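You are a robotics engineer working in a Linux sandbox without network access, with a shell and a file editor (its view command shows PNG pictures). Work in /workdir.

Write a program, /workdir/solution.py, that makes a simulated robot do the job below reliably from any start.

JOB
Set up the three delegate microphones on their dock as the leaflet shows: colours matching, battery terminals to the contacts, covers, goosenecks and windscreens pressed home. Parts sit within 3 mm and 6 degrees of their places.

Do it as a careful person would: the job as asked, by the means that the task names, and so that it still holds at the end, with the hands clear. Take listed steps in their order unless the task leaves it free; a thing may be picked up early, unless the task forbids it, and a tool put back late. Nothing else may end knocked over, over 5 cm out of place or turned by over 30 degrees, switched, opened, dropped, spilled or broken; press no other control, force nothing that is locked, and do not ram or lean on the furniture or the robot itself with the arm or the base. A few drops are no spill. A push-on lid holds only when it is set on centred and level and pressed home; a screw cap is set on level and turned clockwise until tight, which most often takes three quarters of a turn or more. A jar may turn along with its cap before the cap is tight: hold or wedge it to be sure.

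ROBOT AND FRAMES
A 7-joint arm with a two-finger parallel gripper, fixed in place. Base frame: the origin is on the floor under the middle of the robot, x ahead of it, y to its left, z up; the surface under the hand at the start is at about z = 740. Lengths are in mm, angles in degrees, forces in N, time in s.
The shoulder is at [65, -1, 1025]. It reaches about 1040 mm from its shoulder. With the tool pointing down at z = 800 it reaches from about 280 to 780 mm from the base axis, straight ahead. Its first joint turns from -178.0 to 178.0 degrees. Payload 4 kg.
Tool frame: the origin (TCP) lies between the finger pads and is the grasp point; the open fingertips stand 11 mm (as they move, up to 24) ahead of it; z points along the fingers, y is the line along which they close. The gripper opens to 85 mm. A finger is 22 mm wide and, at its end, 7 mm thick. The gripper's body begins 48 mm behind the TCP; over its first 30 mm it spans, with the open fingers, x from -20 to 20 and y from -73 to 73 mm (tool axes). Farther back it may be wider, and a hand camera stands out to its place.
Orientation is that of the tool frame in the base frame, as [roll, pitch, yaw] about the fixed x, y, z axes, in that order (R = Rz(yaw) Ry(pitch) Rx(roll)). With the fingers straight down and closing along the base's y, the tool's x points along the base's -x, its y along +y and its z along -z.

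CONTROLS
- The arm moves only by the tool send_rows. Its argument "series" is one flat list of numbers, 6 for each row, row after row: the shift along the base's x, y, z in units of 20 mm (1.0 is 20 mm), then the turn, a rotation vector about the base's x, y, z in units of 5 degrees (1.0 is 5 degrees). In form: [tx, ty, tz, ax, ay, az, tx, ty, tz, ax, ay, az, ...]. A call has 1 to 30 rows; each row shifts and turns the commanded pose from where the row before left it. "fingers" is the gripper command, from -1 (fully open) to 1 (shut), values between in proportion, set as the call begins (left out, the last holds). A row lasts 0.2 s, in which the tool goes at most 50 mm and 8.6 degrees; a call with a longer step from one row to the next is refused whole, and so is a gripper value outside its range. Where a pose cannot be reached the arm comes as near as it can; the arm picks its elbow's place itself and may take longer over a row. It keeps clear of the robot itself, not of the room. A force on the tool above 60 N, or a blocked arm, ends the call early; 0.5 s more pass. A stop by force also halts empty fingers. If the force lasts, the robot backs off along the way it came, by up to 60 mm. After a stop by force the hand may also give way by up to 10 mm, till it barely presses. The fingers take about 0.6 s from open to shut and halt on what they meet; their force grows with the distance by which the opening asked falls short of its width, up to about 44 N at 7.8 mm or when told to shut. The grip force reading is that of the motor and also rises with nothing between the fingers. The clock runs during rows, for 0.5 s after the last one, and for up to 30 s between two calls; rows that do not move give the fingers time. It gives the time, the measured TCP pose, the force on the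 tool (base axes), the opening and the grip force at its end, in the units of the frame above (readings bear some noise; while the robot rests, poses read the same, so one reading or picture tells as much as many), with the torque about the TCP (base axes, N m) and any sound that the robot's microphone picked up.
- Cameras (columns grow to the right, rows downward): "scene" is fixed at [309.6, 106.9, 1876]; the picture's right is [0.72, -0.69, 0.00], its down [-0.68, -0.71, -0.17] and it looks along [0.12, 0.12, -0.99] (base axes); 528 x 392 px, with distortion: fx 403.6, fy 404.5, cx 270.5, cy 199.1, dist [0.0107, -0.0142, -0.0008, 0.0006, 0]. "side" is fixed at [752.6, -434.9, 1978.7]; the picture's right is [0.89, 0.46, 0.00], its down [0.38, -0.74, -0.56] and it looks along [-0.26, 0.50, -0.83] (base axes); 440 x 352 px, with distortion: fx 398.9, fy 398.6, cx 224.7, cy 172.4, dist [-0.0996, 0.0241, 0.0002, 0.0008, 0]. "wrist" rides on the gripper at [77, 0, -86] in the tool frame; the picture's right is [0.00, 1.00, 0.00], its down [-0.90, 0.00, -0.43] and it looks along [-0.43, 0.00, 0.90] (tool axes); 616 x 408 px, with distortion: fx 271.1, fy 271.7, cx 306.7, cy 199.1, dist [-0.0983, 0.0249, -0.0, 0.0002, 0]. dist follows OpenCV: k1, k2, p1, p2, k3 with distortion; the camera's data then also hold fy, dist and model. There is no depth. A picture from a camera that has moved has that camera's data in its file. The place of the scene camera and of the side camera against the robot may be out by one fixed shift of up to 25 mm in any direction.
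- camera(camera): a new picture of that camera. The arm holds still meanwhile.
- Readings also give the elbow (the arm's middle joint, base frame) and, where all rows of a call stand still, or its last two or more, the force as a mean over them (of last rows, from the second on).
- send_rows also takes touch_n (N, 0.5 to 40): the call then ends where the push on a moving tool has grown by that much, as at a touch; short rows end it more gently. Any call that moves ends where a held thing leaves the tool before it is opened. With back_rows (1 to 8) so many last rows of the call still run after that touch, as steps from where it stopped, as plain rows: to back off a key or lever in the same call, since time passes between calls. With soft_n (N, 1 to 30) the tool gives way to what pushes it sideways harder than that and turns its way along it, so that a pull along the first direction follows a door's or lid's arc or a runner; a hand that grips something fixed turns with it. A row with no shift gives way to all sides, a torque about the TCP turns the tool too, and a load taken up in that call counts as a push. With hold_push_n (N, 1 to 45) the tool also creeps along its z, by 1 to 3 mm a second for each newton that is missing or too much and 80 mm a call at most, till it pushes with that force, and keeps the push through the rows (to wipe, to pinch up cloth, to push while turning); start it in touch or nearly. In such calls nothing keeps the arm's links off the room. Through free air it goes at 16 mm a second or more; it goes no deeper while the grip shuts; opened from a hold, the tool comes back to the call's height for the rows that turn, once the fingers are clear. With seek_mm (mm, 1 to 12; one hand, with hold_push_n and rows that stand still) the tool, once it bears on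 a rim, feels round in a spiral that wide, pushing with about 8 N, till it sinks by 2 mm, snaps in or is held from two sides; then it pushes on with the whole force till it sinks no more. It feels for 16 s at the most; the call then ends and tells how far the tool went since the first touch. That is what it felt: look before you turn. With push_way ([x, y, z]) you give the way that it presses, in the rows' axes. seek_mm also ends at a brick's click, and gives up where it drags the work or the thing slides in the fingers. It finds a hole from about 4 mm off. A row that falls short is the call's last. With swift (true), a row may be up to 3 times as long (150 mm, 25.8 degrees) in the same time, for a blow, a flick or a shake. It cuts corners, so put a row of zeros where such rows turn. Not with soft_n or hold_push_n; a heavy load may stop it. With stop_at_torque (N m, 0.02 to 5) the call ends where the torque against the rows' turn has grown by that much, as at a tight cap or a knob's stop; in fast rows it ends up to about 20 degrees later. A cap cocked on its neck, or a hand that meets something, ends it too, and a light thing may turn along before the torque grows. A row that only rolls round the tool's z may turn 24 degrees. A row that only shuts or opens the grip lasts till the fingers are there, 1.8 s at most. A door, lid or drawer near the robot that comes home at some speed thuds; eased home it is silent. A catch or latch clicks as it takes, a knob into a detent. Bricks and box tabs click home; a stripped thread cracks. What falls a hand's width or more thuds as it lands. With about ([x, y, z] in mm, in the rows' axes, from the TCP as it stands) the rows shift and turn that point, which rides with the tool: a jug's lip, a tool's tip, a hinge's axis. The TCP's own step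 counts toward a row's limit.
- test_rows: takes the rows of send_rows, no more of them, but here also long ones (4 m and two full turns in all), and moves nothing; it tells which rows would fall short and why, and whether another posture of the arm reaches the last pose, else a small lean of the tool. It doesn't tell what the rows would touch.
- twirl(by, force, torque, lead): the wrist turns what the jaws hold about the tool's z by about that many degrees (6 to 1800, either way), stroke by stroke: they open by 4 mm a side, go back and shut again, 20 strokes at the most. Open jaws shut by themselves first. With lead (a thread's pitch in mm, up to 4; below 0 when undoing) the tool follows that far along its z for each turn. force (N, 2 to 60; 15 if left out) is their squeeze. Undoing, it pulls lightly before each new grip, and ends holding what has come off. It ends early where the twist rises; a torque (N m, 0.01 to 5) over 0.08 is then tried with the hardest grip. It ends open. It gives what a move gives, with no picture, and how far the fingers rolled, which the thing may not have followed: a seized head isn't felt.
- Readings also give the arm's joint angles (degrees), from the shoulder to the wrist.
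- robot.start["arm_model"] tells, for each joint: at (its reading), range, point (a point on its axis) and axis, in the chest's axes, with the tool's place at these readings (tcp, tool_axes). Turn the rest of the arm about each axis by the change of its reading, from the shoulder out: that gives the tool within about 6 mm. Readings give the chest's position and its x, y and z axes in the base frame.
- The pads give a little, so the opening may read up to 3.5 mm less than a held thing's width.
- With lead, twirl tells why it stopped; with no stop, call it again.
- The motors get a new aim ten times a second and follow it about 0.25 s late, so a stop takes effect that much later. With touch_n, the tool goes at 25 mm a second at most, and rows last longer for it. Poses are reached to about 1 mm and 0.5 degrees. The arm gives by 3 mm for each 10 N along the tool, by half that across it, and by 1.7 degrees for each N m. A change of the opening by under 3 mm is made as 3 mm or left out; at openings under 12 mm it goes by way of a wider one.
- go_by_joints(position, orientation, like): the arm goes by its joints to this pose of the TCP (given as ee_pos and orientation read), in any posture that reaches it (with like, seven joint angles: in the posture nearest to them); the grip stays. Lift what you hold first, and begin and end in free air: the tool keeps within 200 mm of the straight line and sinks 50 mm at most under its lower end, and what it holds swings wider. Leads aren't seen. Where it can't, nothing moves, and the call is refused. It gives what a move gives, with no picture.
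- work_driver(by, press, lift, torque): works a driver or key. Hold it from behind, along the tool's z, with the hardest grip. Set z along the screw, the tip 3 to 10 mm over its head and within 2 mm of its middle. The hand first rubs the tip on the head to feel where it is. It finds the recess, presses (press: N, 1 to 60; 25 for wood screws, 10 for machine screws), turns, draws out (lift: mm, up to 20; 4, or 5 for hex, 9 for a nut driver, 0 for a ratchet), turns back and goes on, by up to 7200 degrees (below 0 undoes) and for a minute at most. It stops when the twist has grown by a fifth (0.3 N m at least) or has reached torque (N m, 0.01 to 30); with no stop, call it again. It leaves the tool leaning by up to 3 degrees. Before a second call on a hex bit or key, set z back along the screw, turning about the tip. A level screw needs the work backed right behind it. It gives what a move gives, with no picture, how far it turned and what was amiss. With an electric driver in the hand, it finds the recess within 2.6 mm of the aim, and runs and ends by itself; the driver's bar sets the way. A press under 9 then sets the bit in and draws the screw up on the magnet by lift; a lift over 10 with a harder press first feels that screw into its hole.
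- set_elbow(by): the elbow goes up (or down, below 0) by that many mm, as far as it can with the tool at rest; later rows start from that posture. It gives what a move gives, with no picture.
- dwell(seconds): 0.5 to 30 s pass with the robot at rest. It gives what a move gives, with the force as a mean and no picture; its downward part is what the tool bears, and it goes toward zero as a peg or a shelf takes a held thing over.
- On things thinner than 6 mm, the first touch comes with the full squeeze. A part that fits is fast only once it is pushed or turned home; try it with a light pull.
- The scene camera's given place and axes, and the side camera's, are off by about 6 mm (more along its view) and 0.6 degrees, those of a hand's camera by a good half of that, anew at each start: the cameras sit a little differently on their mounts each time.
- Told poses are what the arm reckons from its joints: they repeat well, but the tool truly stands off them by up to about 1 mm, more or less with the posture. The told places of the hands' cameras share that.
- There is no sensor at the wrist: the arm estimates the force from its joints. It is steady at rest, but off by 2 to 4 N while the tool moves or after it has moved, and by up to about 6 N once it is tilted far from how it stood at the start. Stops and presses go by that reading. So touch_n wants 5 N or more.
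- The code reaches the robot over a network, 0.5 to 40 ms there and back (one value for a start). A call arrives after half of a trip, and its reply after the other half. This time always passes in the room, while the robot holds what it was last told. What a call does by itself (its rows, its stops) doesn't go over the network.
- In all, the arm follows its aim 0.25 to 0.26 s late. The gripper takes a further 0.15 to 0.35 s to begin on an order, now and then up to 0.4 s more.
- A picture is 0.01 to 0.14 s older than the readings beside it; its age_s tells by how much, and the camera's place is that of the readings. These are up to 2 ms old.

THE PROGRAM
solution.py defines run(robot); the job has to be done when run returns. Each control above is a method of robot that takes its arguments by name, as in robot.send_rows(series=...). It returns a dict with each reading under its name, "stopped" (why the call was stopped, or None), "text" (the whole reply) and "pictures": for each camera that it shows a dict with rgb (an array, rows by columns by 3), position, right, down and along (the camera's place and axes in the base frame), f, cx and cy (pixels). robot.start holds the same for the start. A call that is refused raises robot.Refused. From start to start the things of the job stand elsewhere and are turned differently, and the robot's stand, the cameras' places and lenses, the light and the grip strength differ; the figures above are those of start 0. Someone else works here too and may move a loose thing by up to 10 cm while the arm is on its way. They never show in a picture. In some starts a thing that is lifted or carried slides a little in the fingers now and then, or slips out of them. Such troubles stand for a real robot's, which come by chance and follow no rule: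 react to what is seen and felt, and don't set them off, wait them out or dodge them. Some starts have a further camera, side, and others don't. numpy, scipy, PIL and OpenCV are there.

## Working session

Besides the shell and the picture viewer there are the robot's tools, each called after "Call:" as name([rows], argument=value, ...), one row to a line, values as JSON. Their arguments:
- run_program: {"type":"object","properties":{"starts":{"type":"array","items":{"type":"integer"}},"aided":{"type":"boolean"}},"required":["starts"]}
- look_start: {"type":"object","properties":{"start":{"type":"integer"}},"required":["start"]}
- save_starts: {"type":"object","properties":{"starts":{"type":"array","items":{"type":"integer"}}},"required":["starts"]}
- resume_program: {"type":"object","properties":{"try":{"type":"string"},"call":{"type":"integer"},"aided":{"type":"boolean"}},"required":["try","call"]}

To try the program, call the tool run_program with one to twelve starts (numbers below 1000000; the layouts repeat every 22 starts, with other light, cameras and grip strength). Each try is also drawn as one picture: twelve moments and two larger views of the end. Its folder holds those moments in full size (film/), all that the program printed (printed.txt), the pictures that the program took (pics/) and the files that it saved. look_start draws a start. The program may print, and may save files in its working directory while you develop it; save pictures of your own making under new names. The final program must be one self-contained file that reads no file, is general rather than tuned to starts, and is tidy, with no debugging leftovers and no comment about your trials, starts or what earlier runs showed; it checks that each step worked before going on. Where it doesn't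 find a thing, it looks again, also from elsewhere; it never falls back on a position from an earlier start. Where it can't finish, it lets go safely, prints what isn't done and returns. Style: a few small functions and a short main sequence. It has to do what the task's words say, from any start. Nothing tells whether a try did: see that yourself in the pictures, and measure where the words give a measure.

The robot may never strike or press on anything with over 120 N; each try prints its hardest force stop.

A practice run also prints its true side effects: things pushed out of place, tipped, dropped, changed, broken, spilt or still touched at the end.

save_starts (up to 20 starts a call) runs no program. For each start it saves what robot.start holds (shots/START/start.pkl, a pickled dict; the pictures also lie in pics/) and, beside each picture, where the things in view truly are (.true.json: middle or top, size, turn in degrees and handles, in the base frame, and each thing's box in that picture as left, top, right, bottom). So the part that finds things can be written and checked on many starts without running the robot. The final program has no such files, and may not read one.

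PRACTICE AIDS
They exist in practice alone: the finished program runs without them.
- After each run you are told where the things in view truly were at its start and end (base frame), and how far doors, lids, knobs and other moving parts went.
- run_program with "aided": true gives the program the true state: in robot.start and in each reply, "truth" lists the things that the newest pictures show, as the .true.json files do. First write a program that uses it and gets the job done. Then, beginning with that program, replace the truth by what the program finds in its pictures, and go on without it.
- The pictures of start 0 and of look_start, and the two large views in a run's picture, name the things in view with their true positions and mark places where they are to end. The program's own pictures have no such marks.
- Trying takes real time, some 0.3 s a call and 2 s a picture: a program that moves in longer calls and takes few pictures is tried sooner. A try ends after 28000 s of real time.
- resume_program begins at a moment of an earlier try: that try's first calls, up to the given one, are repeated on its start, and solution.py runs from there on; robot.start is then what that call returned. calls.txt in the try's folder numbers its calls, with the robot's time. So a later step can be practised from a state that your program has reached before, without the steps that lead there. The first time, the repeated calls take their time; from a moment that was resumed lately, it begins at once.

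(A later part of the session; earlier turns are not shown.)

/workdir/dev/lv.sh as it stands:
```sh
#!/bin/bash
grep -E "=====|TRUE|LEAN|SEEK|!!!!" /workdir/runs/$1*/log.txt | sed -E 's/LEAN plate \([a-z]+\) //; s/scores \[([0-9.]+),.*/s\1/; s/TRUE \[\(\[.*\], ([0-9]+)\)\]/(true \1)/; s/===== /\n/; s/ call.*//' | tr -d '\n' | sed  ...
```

Call:
run_program(starts=[54,57,62,43,49,47], aided=true)

```text
start 54: the program ran to its end; ended at 1321 s after 706 calls; force stops 0; side effects: none; picture: runs/028_start54/film.png
truly, at the start (base frame, mm): charging dock middle [543.0, -147.0, 751.0], turned 92.0 degrees; delegate unit middle [586.0, 83.0, 758.0], turned -103.0 degrees; block battery middle [368.0, -509.0, 749.0], turned -106.0 degrees; name plate middle [477.0, -505.0, 778.0], turned -93.0 degrees; delegate unit middle [720.0, 301.0, 758.0], turned -105.0 degrees; block battery middle [384.0, -434.0, 749.0], turned -55.0 degrees; name plate middle [485.0, -370.0, 778.0], turned -93.0 degrees; delegate unit middle [546.0, 243.0, 758.0], turned -118.0 degrees; block battery middle [382.0, -299.0, 749.0], turned 78.0 degrees; name plate middle [481.0, -437.0, 778.0], turned -93.0 degrees; battery cover middle [416.0, 198.0, 747.0], turned -153.0 degrees; gooseneck middle [543.0, -441.0, 837.0], turned -3.0 degrees; foam windscreen middle [633.0, -444.0, 753.0], turned 2.0 degrees; battery cover middle [314.0, 155.0, 747.0], turned -137.0 degrees; gooseneck middle [539.0, -509.0, 837.0], turned -3.0 degrees; foam windscreen middle [352.0, -204.0, 753.0], turned 13.0 degrees
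truly, at the end (base frame, mm): charging dock middle [543.0, -147.0, 751.0], turned 92.0 degrees; delegate unit middle [542.0, -241.0, 772.0], turned 92.0 degrees; block battery middle [536.0, -148.0, 776.0], turned 91.0 degrees; name plate middle [603.0, -240.0, 798.0], turned 92.0 degrees; delegate unit middle [538.0, -148.0, 772.0], turned 92.0 degrees; block battery middle [531.0, -53.0, 776.0], turned 92.0 degrees; name plate middle [597.0, -146.0, 798.0], turned 92.0 degrees; delegate unit middle [533.0, -53.0, 772.0], turned 93.0 degrees; block battery middle [540.0, -242.0, 776.0], turned 94.0 degrees; name plate middle [593.0, -51.0, 798.0], turned 93.0 degrees; battery cover middle [540.0, -241.0, 793.0], turned 92.0 degrees; gooseneck middle [490.0, -243.0, 857.0], turned 26.0 degrees; foam windscreen middle [490.0, -243.0, 934.0], turned -113.0 degrees; battery cover middle [536.0, -148.0, 793.0], turned -88.0 degrees; gooseneck middle [486.0, -150.0, 857.0], turned 19.0 degrees; foam windscreen middle [486.0, -150.0, 934.0], turned -155.0 degrees
All three microphones are set up.
tilts 16 [('name plate', 0), ('name plate', 0), ('name plate', 0)]
tilts 16 [('name plate', 0), ('name plate', 2), ('name plate', 0)]

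start 57: the program ran to its end; ended at 1384 s after 781 calls; force stops 0; side effects: none; picture: runs/028_start57/film.png
truly, at the start (base frame, mm): charging dock middle [641.0, 277.0, 751.0], turned -44.0 degrees; delegate unit middle [454.0, 403.0, 758.0], turned -40.0 degrees; block battery middle [576.0, 53.0, 749.0], turned -35.0 degrees; name plate middle [837.0, -85.0, 778.0], turned -52.0 degrees; delegate unit middle [208.0, 411.0, 758.0], turned -27.0 degrees; block battery middle [444.0, 92.0, 749.0], turned -96.0 degrees; name plate middle [754.0, 22.0, 778.0], turned -52.0 degrees; delegate unit middle [472.0, 566.0, 758.0], turned -44.0 degrees; block battery middle [336.0, 266.0, 749.0], turned -123.0 degrees; name plate middle [796.0, -32.0, 778.0], turned -52.0 degrees; battery cover middle [134.0, 510.0, 747.0], turned 138.0 degrees; gooseneck middle [845.0, 7.0, 837.0], turned 38.0 degrees; foam windscreen middle [638.0, -93.0, 753.0], turned -161.0 degrees; battery cover middle [308.0, 372.0, 747.0], turned -136.0 degrees; gooseneck middle [887.0, -47.0, 837.0], turned 38.0 degrees; foam windscreen middle [661.0, 41.0, 753.0], turned 136.0 degrees
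truly, at the end (base frame, mm): charging dock middle [642.0, 277.0, 751.0], turned -44.0 degrees; delegate unit middle [578.0, 347.0, 772.0], turned -44.0 degrees; block battery middle [579.0, 347.0, 776.0], turned -45.0 degrees; name plate middle [535.0, 303.0, 798.0], turned -44.0 degrees; delegate unit middle [646.0, 281.0, 772.0], turned -44.0 degrees; block battery middle [648.0, 282.0, 776.0], turned -45.0 degrees; name plate middle [604.0, 237.0, 798.0], turned -44.0 degrees; delegate unit middle [714.0, 215.0, 772.0], turned -44.0 degrees; block battery middle [716.0, 216.0, 776.0], turned -44.0 degrees; name plate middle [673.0, 170.0, 798.0], turned -44.0 degrees; battery cover middle [579.0, 348.0, 793.0], turned 136.0 degrees; gooseneck middle [614.0, 384.0, 857.0], turned 65.0 degrees; foam windscreen middle [614.0, 384.0, 934.0], turned 154.0 degrees; battery cover middle [647.0, 282.0, 793.0], turned 136.0 degrees; gooseneck middle [682.0, 318.0, 857.0], turned 85.0 degrees; foam windscreen middle [682.0, 318.0, 934.0], turned -88.0 degrees
All three microphones are set up.
tilts 16 [('name plate', 0), ('name plate', 0), ('name plate', 5)]
tilts 16 [('name plate', 3), ('name plate', 0), ('name plate', 0)]

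start 62: the program ran to its end; ended at 1218 s after 656 calls; force stops 0; side effects: none; picture: runs/028_start62/film.png
truly, at the start (base frame, mm): charging dock middle [561.0, 65.0, 751.0], turned 0.0 degrees; delegate unit middle [588.0, 288.0, 758.0], turned -93.0 degrees; block battery middle [348.0, 131.0, 749.0], turned 88.0 degrees; name plate middle [505.0, -294.0, 778.0], turned -92.0 degrees; delegate unit middle [543.0, 591.0, 758.0], turned 142.0 degrees; block battery middle [381.0, -123.0, 749.0], turned -180.0 degrees; name plate middle [511.0, -158.0, 778.0], turned -92.0 degrees; delegate unit middle [537.0, 405.0, 758.0], turned 107.0 degrees; block battery middle [343.0, 340.0, 749.0], turned 48.0 degrees; name plate middle [508.0, -226.0, 778.0], turned -92.0 degrees; battery cover middle [427.0, 535.0, 747.0], turned 168.0 degrees; gooseneck middle [571.0, -228.0, 837.0], turned -2.0 degrees; foam windscreen middle [746.0, -281.0, 753.0], turned -171.0 degrees; battery cover middle [578.0, 205.0, 747.0], turned -171.0 degrees; gooseneck middle [568.0, -296.0, 837.0], turned -2.0 degrees; foam windscreen middle [364.0, -334.0, 753.0], turned -120.0 degrees
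truly, at the end (base frame, mm): charging dock middle [561.0, 65.0, 751.0], turned 0.0 degrees; delegate unit middle [466.0, 71.0, 772.0], turned 0.0 degrees; block battery middle [562.0, 73.0, 776.0], turned 0.0 degrees; name plate middle [466.0, 11.0, 798.0], turned 0.0 degrees; delegate unit middle [561.0, 71.0, 772.0], turned 0.0 degrees; block battery middle [657.0, 71.0, 776.0], turned 0.0 degrees; name plate middle [563.0, 10.0, 798.0], turned 0.0 degrees; delegate unit middle [657.0, 70.0, 772.0], turned 0.0 degrees; block battery middle [466.0, 74.0, 776.0], turned 0.0 degrees; name plate middle [657.0, 9.0, 798.0], turned 0.0 degrees; battery cover middle [466.0, 73.0, 793.0], turned -180.0 degrees; gooseneck middle [465.0, 123.0, 857.0], turned 49.0 degrees; foam windscreen middle [465.0, 123.0, 934.0], turned 140.0 degrees; battery cover middle [561.0, 73.0, 793.0], turned -180.0 degrees; gooseneck middle [561.0, 123.0, 857.0], turned 46.0 degrees; foam windscreen middle [561.0, 123.0, 934.0], turned -100.0 degrees
All three microphones are set up.
tilts 16 [('name plate', 0), ('name plate', 0), ('name plate', 0)]
tilts 16 [('name plate', 0), ('name plate', 0), ('name plate', 0)]

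start 43: the program ran to its end; ended at 1358 s after 743 calls; force stops 0; side effects: none; picture: runs/028_start43/film.png
truly, at the start (base frame, mm): charging dock middle [556.0, 352.0, 751.0], turned 134.0 degrees; delegate unit middle [357.0, 455.0, 758.0], turned -43.0 degrees; block battery middle [455.0, 84.0, 749.0], turned 56.0 degrees; name plate middle [764.0, 76.0, 778.0], turned -54.0 degrees; delegate unit middle [232.0, 682.0, 758.0], turned -143.0 degrees; block battery middle [498.0, 199.0, 749.0], turned -72.0 degrees; name plate middle [684.0, 185.0, 778.0], turned -54.0 degrees; delegate unit middle [337.0, 551.0, 758.0], turned -46.0 degrees; block battery middle [434.0, 249.0, 749.0], turned 79.0 degrees; name plate middle [724.0, 130.0, 778.0], turned -54.0 degrees; battery cover middle [197.0, 562.0, 747.0], turned -121.0 degrees; gooseneck middle [775.0, 168.0, 837.0], turned 36.0 degrees; foam windscreen middle [584.0, 48.0, 753.0], turned 123.0 degrees; battery cover middle [129.0, 460.0, 747.0], turned 53.0 degrees; gooseneck middle [815.0, 113.0, 837.0], turned 36.0 degrees; foam windscreen middle [666.0, 28.0, 753.0], turned -82.0 degrees
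truly, at the end (base frame, mm): charging dock middle [556.0, 352.0, 751.0], turned 134.0 degrees; delegate unit middle [618.0, 281.0, 772.0], turned 134.0 degrees; block battery middle [484.0, 415.0, 776.0], turned 134.0 degrees; name plate middle [662.0, 323.0, 798.0], turned 134.0 degrees; delegate unit middle [554.0, 349.0, 772.0], turned 134.0 degrees; block battery middle [617.0, 281.0, 776.0], turned 133.0 degrees; name plate middle [597.0, 392.0, 798.0], turned 134.0 degrees; delegate unit middle [486.0, 417.0, 772.0], turned 134.0 degrees; block battery middle [553.0, 347.0, 776.0], turned 134.0 degrees; name plate middle [529.0, 460.0, 798.0], turned 134.0 degrees; battery cover middle [617.0, 280.0, 793.0], turned 134.0 degrees; gooseneck middle [581.0, 245.0, 857.0], turned 60.0 degrees; foam windscreen middle [581.0, 245.0, 934.0], turned -88.0 degrees; battery cover middle [552.0, 348.0, 793.0], turned -46.0 degrees; gooseneck middle [516.0, 313.0, 857.0], turned 65.0 degrees; foam windscreen middle [516.0, 313.0, 934.0], turned 150.0 degrees
cover (red): the fingers did not close on it
All three microphones are set up.
tilts 16 [('name plate', 0), ('name plate', 0), ('name plate', 0)]
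tilts 16 [('name plate', 0), ('name plate', 0), ('name plate', 0)]

start 49: the program ran to its end; ended at 1333 s after 728 calls; force stops 0; side effects: none; picture: runs/028_start49/film.png
truly, at the start (base frame, mm): charging dock middle [398.0, 367.0, 751.0], turned 41.0 degrees; delegate unit middle [331.0, 566.0, 758.0], turned -51.0 degrees; block battery middle [353.0, 145.0, 749.0], turned -115.0 degrees; name plate middle [613.0, 125.0, 778.0], turned -28.0 degrees; delegate unit middle [108.0, 753.0, 758.0], turned -163.0 degrees; block battery middle [191.0, 402.0, 749.0], turned -147.0 degrees; name plate middle [493.0, 189.0, 778.0], turned -28.0 degrees; delegate unit middle [228.0, 645.0, 758.0], turned -59.0 degrees; block battery middle [242.0, 246.0, 749.0], turned -162.0 degrees; name plate middle [553.0, 157.0, 778.0], turned -28.0 degrees; battery cover middle [2.0, 489.0, 747.0], turned 135.0 degrees; gooseneck middle [583.0, 213.0, 837.0], turned 62.0 degrees; foam windscreen middle [480.0, 79.0, 753.0], turned -59.0 degrees; battery cover middle [101.0, 397.0, 747.0], turned -158.0 degrees; gooseneck middle [643.0, 181.0, 837.0], turned 62.0 degrees; foam windscreen middle [517.0, 21.0, 753.0], turned 139.0 degrees
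truly, at the end (base frame, mm): charging dock middle [398.0, 367.0, 751.0], turned 41.0 degrees; delegate unit middle [322.0, 310.0, 772.0], turned 41.0 degrees; block battery middle [320.0, 311.0, 776.0], turned 42.0 degrees; name plate middle [362.0, 264.0, 798.0], turned 41.0 degrees; delegate unit middle [394.0, 372.0, 772.0], turned 41.0 degrees; block battery middle [464.0, 435.0, 776.0], turned 42.0 degrees; name plate middle [435.0, 327.0, 798.0], turned 41.0 degrees; delegate unit middle [466.0, 434.0, 772.0], turned 41.0 degrees; block battery middle [393.0, 373.0, 776.0], turned 40.0 degrees; name plate middle [505.0, 387.0, 798.0], turned 41.0 degrees; battery cover middle [321.0, 311.0, 793.0], turned -139.0 degrees; gooseneck middle [288.0, 349.0, 857.0], turned 152.0 degrees; foam windscreen middle [288.0, 349.0, 934.0], turned -55.0 degrees; battery cover middle [393.0, 374.0, 793.0], turned -139.0 degrees; gooseneck middle [360.0, 411.0, 857.0], turned 132.0 degrees; foam windscreen middle [360.0, 411.0, 934.0], turned -62.0 degrees
All three microphones are set up.
tilts 16 [('name plate', 0), ('name plate', 0), ('name plate', 3)]
tilts 16 [('name plate', 0), ('name plate', 0), ('name plate', 0)]

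start 47: the program ran to its end; ended at 1331 s after 746 calls; force stops 0; side effects: none; picture: runs/028_start47/film.png
truly, at the start (base frame, mm): charging dock middle [461.0, -88.0, 751.0], turned -79.0 degrees; delegate unit middle [534.0, 124.0, 758.0], turned -85.0 degrees; block battery middle [306.0, -26.0, 749.0], turned 149.0 degrees; name plate middle [573.0, -494.0, 778.0], turned -68.0 degrees; delegate unit middle [598.0, 393.0, 758.0], turned -63.0 degrees; block battery middle [618.0, -23.0, 749.0], turned -49.0 degrees; name plate middle [522.0, -368.0, 778.0], turned -68.0 degrees; delegate unit middle [602.0, 236.0, 758.0], turned -65.0 degrees; block battery middle [306.0, 179.0, 749.0], turned 133.0 degrees; name plate middle [547.0, -431.0, 778.0], turned -68.0 degrees; battery cover middle [442.0, 352.0, 747.0], turned 2.0 degrees; gooseneck middle [606.0, -407.0, 837.0], turned 22.0 degrees; foam windscreen middle [329.0, -324.0, 753.0], turned 142.0 degrees; battery cover middle [340.0, 342.0, 747.0], turned -104.0 degrees; gooseneck middle [632.0, -470.0, 837.0], turned 22.0 degrees; foam windscreen middle [417.0, -326.0, 753.0], turned 164.0 degrees
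truly, at the end (base frame, mm): charging dock middle [461.0, -88.0, 751.0], turned -79.0 degrees; delegate unit middle [449.0, 6.0, 772.0], turned -79.0 degrees; block battery middle [469.0, -87.0, 776.0], turned -80.0 degrees; name plate middle [390.0, -6.0, 798.0], turned -79.0 degrees; delegate unit middle [467.0, -88.0, 772.0], turned -80.0 degrees; block battery middle [451.0, 5.0, 776.0], turned -81.0 degrees; name plate middle [407.0, -99.0, 798.0], turned -80.0 degrees; delegate unit middle [484.0, -179.0, 772.0], turned -80.0 degrees; block battery middle [486.0, -179.0, 776.0], turned -80.0 degrees; name plate middle [424.0, -190.0, 798.0], turned -80.0 degrees; battery cover middle [451.0, 6.0, 793.0], turned -79.0 degrees; gooseneck middle [500.0, 15.0, 857.0], turned 71.0 degrees; foam windscreen middle [500.0, 15.0, 934.0], turned 120.0 degrees; battery cover middle [469.0, -87.0, 793.0], turned -79.0 degrees; gooseneck middle [518.0, -78.0, 857.0], turned 71.0 degrees; foam windscreen middle [518.0, -78.0, 934.0], turned -156.0 degrees
All three microphones are set up.
tilts 16 [('name plate', 0), ('name plate', 0), ('name plate', 0)]
tilts 16 [('name plate', 0), ('name plate', 0), ('name plate', 0)]
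```

```bash
cd /workdir && for r in runs/028_*; do echo "== $r"; dev/lv.sh $(basename $r) | grep "^\(tip \)\?plate" | sed -E 's/!!!!.*//; s/\(true ([0-9]+)\)/(\1)/g; s/plate \((.)[a-z]+\)/\1/' | tr '\n' '|'; echo; done
```

```text
== runs/028_start43
r  1.4 s1.38  (2)|g  -0.8 s1.28  (0)|b  5.7 s1.34  (7)  -0.7 s1.26  (0)|r  -0.0 s1.4  (0)|g  -0.4 s1.34  (0)|tip r  -6.0 s1.2  (7)  3.4 s1.42  (3)  -3.3 s1.28  (3)  3.6 s1.42  (3)  -3.0 s1.32  (3)|tip g  -6.0 s1.17  (7)  0.8 s1.36  (0)|tip b  -6.1 s1.1  (7)  0.2 s1.3  (0)|tip r  6.1 s1.37  (7)  -0.2 s1.36  (0)|tip g  6.3 s1.37  (7)  -0.5 s1.36  (0)|tip b  6.1 s1.31  (7)  6.0 s1.32  (7)  -0.6 s1.22  (0)|
== runs/028_start47
r  -2.7 s1.44  (3)  4.2 s1.35  (4)  5.3 s1.34  (5)  -3.3 s1.46  (3)|g  -0.3 s1.37  (0)|b  -0.3 s1.28  (0)|r  -3.0 s1.48  (3)  3.9 s1.34  (3)  -3.1 s1.49  (3)  0.4 s1.39  (0)|g  -0.2 s1.38  (0)|tip r  -6.2 s1.51  (7)  0.8 s1.39  (0)|tip g  -6.2 s1.5  (7)  0.9 s1.37  (0)|tip b  -6.1 s1.45  (7)  0.8 s1.28  (0)|tip r  6.7 s1.22  (7)  -0.1 s1.41  (0)|tip g  6.5 s1.2  (7)  -0.2 s1.35  (0)|tip b  6.5 s1.0  (7)  -0.2 s1.3  (0)|
== runs/028_start49
r  -6.0 s1.07  (6)  0.2 s1.14  (0)|g  0.4 s1.1  (0)|b  3.7 s1.21  (4)  2.5 s1.23  (3)|r  0.3 s1.12  (0)|g  0.5 s1.14  (0)|tip r  -6.6 s0.98  (7)  2.8 s1.15  (3)  -3.6 s1.09  (3)  -0.6 s1.16  (0)|tip g  -6.0 s1.1  (7)  0.5 s1.11  (0)|tip b  -6.2 s1.12  (7)  5.6 s1.13  (7)  -1.3 s1.27  (0)|tip r  6.0 s1.18  (7)  5.3 s1.18  (7)  -1.0 s1.19  (0)|tip g  5.4 s1.16  (7)  5.4 s1.13  (7)  5.3 s1.13  (7)  -1.7 s1.21  (0)|tip b  5.9 s1.22  (7)  -1.8 s1.28  (0)|
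== runs/028_start54
r  6.3 s1.27  (7)  -0.1 s1.26  (0)|g  -0.6 s1.25  (0)|b  -0.3 s1.3  (0)|r  -0.3 s1.29  (0)|g  -0.6 s1.28  (0)|tip r  -5.4 s1.19  (7)  0.9 s1.25  (0)|tip g  -5.3 s1.14  (7)  1.1 s1.25  (0)|tip b  -6.1 s1.13  (7)  0.6 s1.26  (0)|tip r  6.9 s1.29  (7)  -0.3 s1.3  (0)|tip g  6.5 s1.28  (7)  5.8 s1.25  (6)  -3.6 s1.2  (4)  2.7 s1.29  (2)|tip b  6.5 s1.33  (7)  5.6 s1.29  (6)  -5.8 s1.1  (7)  0.5 s1.28  (0)|
== runs/028_start57
r  1.1 s1.3  (0)|g  1.0 s1.22  (0)|b  -2.9 s1.21  (4)  3.5 s1.05  (3)  -3.4 s1.23  (4)  3.5 s1.04  (2)  -3.8 s1.23  (5)|r  1.6 s1.3  (0)|g  1.4 s1.23  (0)|tip r  -5.3 s1.43  (7)  -5.2 s1.42  (7)  -4.6 s1.44  (6)  4.5 s1.27  (4)  4.9 s1.28  (4)  -2.0 s1.43  (3)|tip g  -5.3 s1.34  (7)  3.3 s1.19  (3)  -3.3 s1.35  (4)  3.3 s1.2  (2)|tip b  -5.3 s1.32  (7)  1.5 s1.07  (0)|tip r  6.3 s1.08  (7)  5.6 s1.2  (5)  -2.4 s1.39  (3)|tip g  6.0 s0.95  (7)  0.2 s1.21  (0)|tip b  6.1 s0.79  (7)  0.5 s1.13  (0)|
== runs/028_start62
r  0.6 s1.41  (0)|g  0.8 s1.36  (0)|b  -5.7 s1.51  (7)  1.4 s1.39  (0)|r  0.3 s1.37  (0)|g  0.2 s1.37  (0)|tip r  -5.7 s1.5  (7)  1.1 s1.4  (0)|tip g  -5.7 s1.47  (7)  1.2 s1.36  (0)|tip b  -5.7 s1.53  (7)  4.3 s1.33  (4)  -2.3 s1.47  (3)|tip r  6.3 s1.17  (7)  0.4 s1.37  (0)|tip g  6.3 s1.16  (7)  0.4 s1.34  (0)|tip b  6.6 s1.14  (7)  0.4 s1.39  (0)|
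```

```bash
cd /workdir; ls; cat mk.sh; wc -l src/*.py; cat src/i_job.py
```

```text
dev
mk.sh
pics
runs
shots
solution.py
src
start0
tab.py
v
#!/bin/bash
# mk.sh: final build; mk.sh dev [extra files]: with logging
cd /workdir; if [ "$1" = dev ]; then shift; cat src/*.py dev/wrap.py "$@" > solution.py; else cat src/*.py > solution.py; fi; python -c "import ast;ast.parse(open('solution.py').read())"; wc -l solution.py
   71 src/a_geom.py
  176 src/b_models.py
  176 src/c_vision.py
  214 src/d_search.py
  121 src/e_plan.py
  264 src/f_grasp.py
  139 src/g_arm.py
  170 src/h_survey.py
  291 src/i_job.py
 1622 total


# ---------------------------------------------------------------- the job

def drag(arm, part, things):
    tool, shift = plan_drag(part, things)
    arm.grip(0)
    arm.travel(raised(tool, 30), things)
    if arm.feel_down(38):
        arm.follow([shift @ arm.pose], stride=4, touch_n=20)
        part.pose = shift @ part.pose
    arm.rise(45)


def take(arm, part, things, sure):
    """Plan a move, check the part's place from close by and pick it up; gives the move."""
    for _ in range(4):
        move, expected = plan(part, things), part.pose
        if move is NO_MOVE:
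            drag(arm, part, things)
            raise Trouble('it had to be dragged into the open')
        arm.grip(move.grasp.opening)
        arm.travel(approach(move.grasp.tool), things)
        if not recognise(part, [arm.look()], things) and not sure:
            raise Trouble('it is not where it was')
        if norm(step_between(expected, part.pose)) < 8:
            break
    else:
        raise Trouble('it does not show clearly')
    tool, pinch = part.pose @ inv(expected) @ move.grasp.tool, move.grasp.pinch
    part.origin = tool @ move.grasp.in_hand
    part.failed_grasps.append(tool)
    arm.follow([approach(tool)])
    if not arm.follow([tool], stride=5, touch_n=10) and not arm.is_at(tool):
        raise Trouble('the fingers met something')
    in_hand = squared(inv(arm.pose) @ part.origin, pinch)
    if part.kind == 'windscreen':
        arm.grip_lightly(pinch.width - 26 + FOAM_GRIP)
    else:
        arm.grip(0)
    if abs(arm.opening - pinch.width) > 4 or arm.opening < 1:
        raise Trouble('the fingers did not close on it')
    part.failed_grasps.pop()
    arm.hold(part, in_hand)
    arm.rise(25)
    return move


def check_grip(arm, view, things):
    """Fit the held part anew, for it may have slid between the pads; False if it does not show there."""
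    if arm.edge_on:
        return True
    part, pads, rated = arm.held, arm.pose @ frame(z=14), []
    others, spread = besides(things, part, part.host), (0.9, 0.6, 1, 0.4, 1, 0.4)
    ways = [np.array([0, 0, -1])] + [np.array([0, 0, 1])] * (part.kind == 'windscreen')
    former_down = -part.pose[:3, :3] @ part.origin[2, :3]
    if angle(former_down, ways[0]) > 20:
        ways.append(former_down)
    for shift in [np.zeros(3)] + [way * length for way in ways for length in (3, 6, 9, 12.5)]:
        guess = frame(*shift) @ part.pose
        pose, support = fit(part.gripped, [view], guess, spread, others, pads, (6, 4, 3, 2, 1.5, 1.5))
        doubt = 0.05 * abs((inv(pads) @ pose @ inv(guess) @ pads)[0, 3]) + 0.07 * shift.any()
        rated.append((support + 0.5 * likeness(part.gripped, [view], pose, others) - doubt, pose))
    score, pose = best_first(rated)[0]
    if score > 0.42:
        arm.hold(part, inv(arm.pose) @ pose)
    return score > (0.42 if part.kind == 'windscreen' else 0.28)


def sight(arm, host, things):
    """Fit the held part and its host in one picture, so that the camera's errors cancel; False if the host is gone."""
    view = arm.look()
    if not check_grip(arm, view, things):
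        raise Trouble('it does not show in the fingers')
    others, spread, axes = besides(things, host, host.host), (2, 2, 0.7, 0.2, 0.2, 1), None
    if host.kind == 'gooseneck':
        spread, axes = (0.7, 0.7, 0.5, 0.7, 0.7, 0.1), host.pose
    pose, support = fit(host.shape, [view], host.pose, spread, others, axes, (5, 3, 2, 1.5, 1.5))
    if support > 0.42:
        host.pose = pose
    return support > 0.42


def slip_on(arm, part, things):
    """Lower a windscreen over its microphone. It is held so lightly that only a picture tells if it was pushed back."""
    for _ in range(2):
        expected = part.pose[2, 3] - 9.5
        with suppress(Trouble):
            arm.feel_down(9.5)
        if not check_grip(arm, arm.look(), things):
            raise Trouble('it was pushed out of the fingers')
        if part.pose[2, 3] > expected + 3:
            return


def hover(arm, move, things):
    """Carry the held part to just over its seat, and go after the seat if that has been moved.

    Gives the seat in the frame of the host.
    """
    host, local, sink = move.host, inv(move.host.pose) @ move.target, FITTINGS[arm.held.kind].sink
    arm.travel(raised(move.target, sink + 20) @ inv(arm.in_hand), things)
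    if not sight(arm, host, things):
        stand = host if host.kind == 'rack' else things[0]
        track(stand, look_at(arm, stand.centre, things, 320), things)
        arm.travel(raised(host.pose @ local, sink + 20) @ inv(arm.in_hand), things)
        sight(arm, host, things)
    return local


def aside(count):
    """Where to try for the count-th time: twice in the middle, then ever farther out, as seeds stand in a sunflower."""
    return frame(*apply(frame(yaw=137.5 * count), [1.15 * np.sqrt(max(0, count - 1)), 0, 0]))


def lower(arm, part, seat, things):
    """Lower the held part into a seat; False if it stays on the rim or goes astray."""
    fitting = FITTINGS[part.kind]
    if part.kind == 'windscreen':
        slip_on(arm, part, things)
    else:
        arm.feel_down(part.pose[2, 3] - seat[2, 3] + 3)
    if part.kind == 'plate' and part.pose[2, 3] - seat[2, 3] > fitting.entered and arm.seek() > 6:
        return part.pose[2, 3] - seat[2, 3] > -4
    return part.pose[2, 3] - seat[2, 3] < fitting.entered


def insert(arm, part, move, things):
    """Carry the part to its seat and lower it in, trying a little to each side if it lands on the rim."""
    fitting, host, local = FITTINGS[part.kind], move.host, hover(arm, move, things)
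    height = fitting.sink + (15 if arm.edge_on else 3)  # with room for a slide that can't be seen
    for count in {'windscreen': [part.insertions % 6], 'plate': (0, 3, 4)}.get(part.kind, range(10)):
        arm.follow([raised(host.pose @ local, height + 3) @ inv(arm.in_hand)], stride=8)
        sight(arm, host, things)
        seat = host.pose @ local
        arm.bring(raised(seat @ aside(count), height))
        part.insertions += 1
        if lower(arm, part, seat, things) and (not fitting.snaps or part.kind == 'windscreen' or arm.press()):
            arm.release(5 if part.kind == 'battery' else 11)
            part.pose = seat
            return
        arm.rise(seat[2, 3] + height + 2 - part.pose[2, 3])
    raise Trouble('it does not go in')


def put_down(arm, pose, things):
    part = arm.held
    arm.travel(raised(pose, 22) @ inv(arm.in_hand), things)
    arm.feel_down(21 if part.kind == 'windscreen' else 24)
    arm.release(11)
    part.pose = pose


def free_hand(arm, things):
    """Put back what the fingers may still hold, and draw the hand clear."""
    if arm.held and arm.held.kind == 'windscreen' and not check_grip(arm, arm.look(), things):
        arm.held = None
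    if arm.held:
        arm.rise(20)
        put_down(arm, arm.held.origin, things)
    else:
        arm.release(11)
    arm.grip(85)


def press_from_above(arm, part, things):
    """Press on the top of a seated part with the shut fingers; gives how far it then stands over its seat."""
    rated = touches(apply(part.pose, [0, 0, 2 * part.shape.half[2]]), besides(things, part, part.host, part.host.host))
    tool = best_first((rating - norm(step_between(arm.pose, tool)[3:]) / 200, tool) for rating, tool in rated)[0][1]
    arm.grip(0)
    arm.travel(raised(tool, 30), things)
    arm.feel_down(36)
    if FITTINGS[part.kind].snaps and arm.pose[2, 3] > tool[2, 3] - 3.5:
        arm.press()
    height = arm.pose[2, 3] - tool[2, 3]
    arm.rise(45)
    return height


def lean_of(arm, plate, things):
    """How far a plate leans toward the back of its unit, going by three pictures of its face."""
    unit = plate.host
    across = (heading(unit.pose[:3, 1]) - heading(plate.centre - SHOULDER) + 90) % 180 - 90
    views = look_at(arm, plate.centre, things, 230, [(across + twist, 0) for twist in (-40, 0, 40)])
    unit.pose, _ = fit(unit.shape, views, unit.pose, (2, 2, 0.7, 0.2, 0.2, 1), besides(things, unit, unit.host))
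    plate.pose, others, rated = seats(plate)[0], around(plate, things), []
    for guess in (plate.pose @ frame(roll=roll) for roll in range(-6, 7, 2)):
        pose, support = fit(plate.perched, views, guess, (1, 0.7, 0.4, 5, 0.5, 1), others, guess, (3, 2, 1.5, 1.5))
        rated.append((support + likeness(plate.perched, views, pose, others), pose))
    score, pose = best_first(rated)[0]
    if score < 0.7:
        raise Trouble('it does not show in its slot')
    return 90 - angle(pose[:3, 2], plate.pose[:3, 1])


def nudge(arm, plate, side, stop, things):
    """Push the top of a plate from one side, till the finger is at `stop` from the middle of the slot."""
    choices = grasps(plate, plate.pose, FITTINGS['plate'].pinches[0], besides(things, plate))
    grasp = min(choices, key=lambda choice: choice.cost, default=None)
    if grasp is None:
        raise Trouble('there is no room beside it')
    arm.grip(grasp.opening)
    arm.travel(approach(grasp.tool), things)
    if arm.follow([grasp.tool], stride=5, touch_n=10):
        shift = (stop - side * arm.opening / 2) * plate.pose[:3, 1]
        arm.follow([frame(*shift) @ grasp.tool], stride=0.8, touch_n=10)
        arm.follow([grasp.tool], stride=3)
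    arm.follow([approach(grasp.tool)], stride=15)


def stand_upright(arm, plate, things):
    """A plate has so much play in its slot that it may lean against one wall; nudge it till it doesn't."""
    middle = 0
    for count in range(8):
        lean = lean_of(arm, plate, things)
        if abs(lean) < min(2 + count / 2, 4.5):
            return True
        side = np.sign(lean)
        if count:  # the last push ended too far to this side
            middle -= 0.6 * side
        nudge(arm, plate, side, middle + 3 * side - lean / 3.5, things)
    return False


def is_home(arm, part, things):
    """Make sure of a part that has entered its seat: by pictures, by its snap or by its height."""
    if part.kind == 'plate':
        return stand_upright(arm, part, things)
    if part.kind == 'unit':
        found = match(part.shape, [arm.look()], part.pose, (1.5,) * 6, around(part, things), 1)
        return found.support > 0.65 and norm(step_between(part.pose, found.pose)) < 3
    return arm.snapped or -3.5 < press_from_above(arm, part, things) < 2.8 or arm.snapped


def install(arm, part, things):
    """Get a part home; after any trouble, find it again and go on from where it lies."""
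    part.done = tried_seat = False
    for _ in range(14):
        try:
            sure, arm.snapped = part.lost, False
            if part.lost:
                free_hand(arm, things)
                if not relocate(arm, part, things):
                    break
            seat = None if tried_seat else seat_under(part)
            tried_seat = seat is not None
            if tried_seat:
                part.pose = seat
            else:
                move = take(arm, part, things, sure)
                if move.host:
                    insert(arm, part, move, things)
                else:
                    put_down(arm, move.target, things)
                if move.host is not part.host:
                    continue
            if not is_home(arm, part, things):
                raise Trouble('it is not home')
            part.done = True
            return
        except Trouble as trouble:
            print(f'{part}: {trouble}')
            part.lost = True
    raise Trouble(f'{part} could not be found or fitted')


def make_things():
    """The dock, the leaflet and the rack, then the parts in the order of the leaflet's steps."""
    things = {(kind, None): Thing(kind) for kind in ('dock', 'leaflet', 'rack')}
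    for (kind, fitting), colour in itertools.product(FITTINGS.items(), COLOURS):
        things[kind, colour] = Thing(kind, colour, things[fitting.host, None if kind == 'unit' else colour])
    return list(things.values())


def run(robot):
    arm, things = Arm(robot), make_things()
    parts = [thing for thing in things if thing.host]
    try:
        survey(arm, things)
        for part in parts:
            install(arm, part, things)
        for plate in parts[-3:-1]:  # fitting the later plates may have shaken these
            install(arm, plate, things)
    except (Trouble, robot.Refused) as trouble:
        print(f'Stopped: {trouble}')
        with suppress(Trouble, robot.Refused):
            free_hand(arm, things)
    with suppress(Trouble, robot.Refused):
        arm.rise(max(0, 1050 - arm.pose[2, 3]))
    missing = [str(part) for part in parts if not part.done]
    print('Not done: ' + ', '.join(missing) if missing else 'All three microphones are set up.')
```

```bash
cd /workdir; cat dev/lv.sh; bash dev/lv.sh 028 | head -150; cat dev/lean_full.py
```

```text
#!/bin/bash
grep -E "=====|TRUE|LEAN|SEEK|!!!!" /workdir/runs/$1*/log.txt | sed -E 's/LEAN plate \([a-z]+\) //; s/scores \[([0-9.]+),.*/s\1/; s/TRUE \[\(\[.*\], ([0-9]+)\)\]/(true \1)/; s/===== /\n/; s/ call.*//' | tr -d '\n' | sed -E 's/(tip )?plate \((red|green|blue)\) /\n&/g' | cut -c1-200; echo
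/workdir/runs/028_start43/log.txt:unit (red)/workdir/runs/028_start43/log.txt:unit (green)/workdir/runs/028_start43/log.txt:unit (blue)/workdir/runs/028_start43/log.txt:battery (red)/workdir/runs/028_


_lean_of = lean_of
def lean_of(arm, p, things):
    try: return _lean_of(arm, p, things)
    finally:
        log('  TRUE', [(t['centre'], t['tilt']) for t in arm.robot.robot.camera(camera='wrist')['truth'] if 'plate' in t['name'] and norm(np.array(t['centre'][:2]) - p.pose[:2, 3]) < 20])
def tilts(robot):
    seen = {}
    for c in ('scene', 'wrist'):
        for t in robot.robot.camera(camera=c)['truth']: seen[tuple(t['centre'])] = t
    print('tilts', len(seen), [(t['name'], t['tilt']) for t in seen.values() if t['tilt'] or 'plate' in t['name']])
_run0 = _run
def _run(robot):
    _run0(robot); tilts(robot); arm = _arm[0]
    for k in range(2):
        for p in _things[-3:]:
            log('===== tip', p)
            try:
                s = (1, -1)[k]; nudge(arm, p, s, -2.8 * s, _things); log('  RESULT', stand_upright(arm, p, _things))
            except Trouble as t: print(p, t)
    arm.rise(150); arm.grip(85); robot.dwell(seconds=30); tilts(robot)
```

```bash
cd /workdir; for s in 43 47 49 54 57 62; do echo "## $s"; bash dev/lv.sh 028_start$s | grep -E "^(tip )?plate" ; done
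```

```text
## 43
plate (red)  1.4 s1.38  (true 2)
plate (green)  -0.8 s1.28  (true 0)
plate (blue)  5.7 s1.34  (true 7)  -0.7 s1.26  (true 0)
plate (red)  -0.0 s1.4  (true 0)
plate (green)  -0.4 s1.34  (true 0)!!!! All three microphones are set up.!!!! tilts 16 [('name plate', 0), ('name plate', 0), ('name plate', 0)]
tip plate (red)  -6.0 s1.2  (true 7)  3.4 s1.42  (true 3)  -3.3 s1.28  (true 3)  3.6 s1.42  (true 3)  -3.0 s1.32  (true 3)
tip plate (green)  -6.0 s1.17  (true 7)  0.8 s1.36  (true 0)
tip plate (blue)  -6.1 s1.1  (true 7)  0.2 s1.3  (true 0)
tip plate (red)  6.1 s1.37  (true 7)  -0.2 s1.36  (true 0)
tip plate (green)  6.3 s1.37  (true 7)  -0.5 s1.36  (true 0)
tip plate (blue)  6.1 s1.31  (true 7)  6.0 s1.32  (true 7)  -0.6 s1.22  (true 0)!!!! tilts 16 [('name plate', 0), ('name plate', 0), ('name plate', 0)]
## 47
plate (red)  -2.7 s1.44  (true 3)  4.2 s1.35  (true 4)  5.3 s1.34  (true 5)  -3.3 s1.46  (true 3)
plate (green)  -0.3 s1.37  (true 0)
plate (blue)  -0.3 s1.28  (true 0)
plate (red)  -3.0 s1.48  (true 3)  3.9 s1.34  (true 3)  -3.1 s1.49  (true 3)  0.4 s1.39  (true 0)
plate (green)  -0.2 s1.38  (true 0)!!!! All three microphones are set up.!!!! tilts 16 [('name plate', 0), ('name plate', 0), ('name plate', 0)]
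tip plate (red)  -6.2 s1.51  (true 7)  0.8 s1.39  (true 0)
tip plate (green)  -6.2 s1.5  (true 7)  0.9 s1.37  (true 0)
tip plate (blue)  -6.1 s1.45  (true 7)  0.8 s1.28  (true 0)
tip plate (red)  6.7 s1.22  (true 7)  -0.1 s1.41  (true 0)
tip plate (green)  6.5 s1.2  (true 7)  -0.2 s1.35  (true 0)
tip plate (blue)  6.5 s1.0  (true 7)  -0.2 s1.3  (true 0)!!!! tilts 16 [('name plate', 0), ('name plate', 0), ('name plate', 0)]
## 49
plate (red)  -6.0 s1.07  (true 6)  0.2 s1.14  (true 0)
plate (green)  0.4 s1.1  (true 0)
plate (blue)  3.7 s1.21  (true 4)  2.5 s1.23  (true 3)
plate (red)  0.3 s1.12  (true 0)
plate (green)  0.5 s1.14  (true 0)!!!! All three microphones are set up.!!!! tilts 16 [('name plate', 0), ('name plate', 0), ('name plate', 3)]
tip plate (red)  -6.6 s0.98  (true 7)  2.8 s1.15  (true 3)  -3.6 s1.09  (true 3)  -0.6 s1.16  (true 0)
tip plate (green)  -6.0 s1.1  (true 7)  0.5 s1.11  (true 0)
tip plate (blue)  -6.2 s1.12  (true 7)  5.6 s1.13  (true 7)  -1.3 s1.27  (true 0)
tip plate (red)  6.0 s1.18  (true 7)  5.3 s1.18  (true 7)  -1.0 s1.19  (true 0)
tip plate (green)  5.4 s1.16  (true 7)  5.4 s1.13  (true 7)  5.3 s1.13  (true 7)  -1.7 s1.21  (true 0)
tip plate (blue)  5.9 s1.22  (true 7)  -1.8 s1.28  (true 0)!!!! tilts 16 [('name plate', 0), ('name plate', 0), ('name plate', 0)]
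## 54
plate (red)  6.3 s1.27  (true 7)  -0.1 s1.26  (true 0)
plate (green)  -0.6 s1.25  (true 0)
plate (blue)  -0.3 s1.3  (true 0)
plate (red)  -0.3 s1.29  (true 0)
plate (green)  -0.6 s1.28  (true 0)!!!! All three microphones are set up.!!!! tilts 16 [('name plate', 0), ('name plate', 0), ('name plate', 0)]
tip plate (red)  -5.4 s1.19  (true 7)  0.9 s1.25  (true 0)
tip plate (green)  -5.3 s1.14  (true 7)  1.1 s1.25  (true 0)
tip plate (blue)  -6.1 s1.13  (true 7)  0.6 s1.26  (true 0)
tip plate (red)  6.9 s1.29  (true 7)  -0.3 s1.3  (true 0)
tip plate (green)  6.5 s1.28  (true 7)  5.8 s1.25  (true 6)  -3.6 s1.2  (true 4)  2.7 s1.29  (true 2)
tip plate (blue)  6.5 s1.33  (true 7)  5.6 s1.29  (true 6)  -5.8 s1.1  (true 7)  0.5 s1.28  (true 0)!!!! tilts 16 [('name plate', 0), ('name plate', 2), ('name plate', 0)]
## 57
plate (red)  1.1 s1.3  (true 0)
plate (green)  1.0 s1.22  (true 0)
plate (blue)  -2.9 s1.21  (true 4)  3.5 s1.05  (true 3)  -3.4 s1.23  (true 4)  3.5 s1.04  (true 2)  -3.8 s1.23  (true 5)
plate (red)  1.6 s1.3  (true 0)
plate (green)  1.4 s1.23  (true 0)!!!! All three microphones are set up.!!!! tilts 16 [('name plate', 0), ('name plate', 0), ('name plate', 5)]
tip plate (red)  -5.3 s1.43  (true 7)  -5.2 s1.42  (true 7)  -4.6 s1.44  (true 6)  4.5 s1.27  (true 4)  4.9 s1.28  (true 4)  -2.0 s1.43  (true 3)
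tip plate (green)  -5.3 s1.34  (true 7)  3.3 s1.19  (true 3)  -3.3 s1.35  (true 4)  3.3 s1.2  (true 2)
tip plate (blue)  -5.3 s1.32  (true 7)  1.5 s1.07  (true 0)
tip plate (red)  6.3 s1.08  (true 7)  5.6 s1.2  (true 5)  -2.4 s1.39  (true 3)
tip plate (green)  6.0 s0.95  (true 7)  0.2 s1.21  (true 0)
tip plate (blue)  6.1 s0.79  (true 7)  0.5 s1.13  (true 0)!!!! tilts 16 [('name plate', 3), ('name plate', 0), ('name plate', 0)]
## 62
plate (red)  0.6 s1.41  (true 0)
plate (green)  0.8 s1.36  (true 0)
plate (blue)  -5.7 s1.51  (true 7)  1.4 s1.39  (true 0)
plate (red)  0.3 s1.37  (true 0)
plate (green)  0.2 s1.37  (true 0)!!!! All three microphones are set up.!!!! tilts 16 [('name plate', 0), ('name plate', 0), ('name plate', 0)]
tip plate (red)  -5.7 s1.5  (true 7)  1.1 s1.4  (true 0)
tip plate (green)  -5.7 s1.47  (true 7)  1.2 s1.36  (true 0)
tip plate (blue)  -5.7 s1.53  (true 7)  4.3 s1.33  (true 4)  -2.3 s1.47  (true 3)
tip plate (red)  6.3 s1.17  (true 7)  0.4 s1.37  (true 0)
tip plate (green)  6.3 s1.16  (true 7)  0.4 s1.34  (true 0)
tip plate (blue)  6.6 s1.14  (true 7)  0.4 s1.39  (true 0)!!!! tilts 16 [('name plate', 0), ('name plate', 0), ('name plate', 0)]
```

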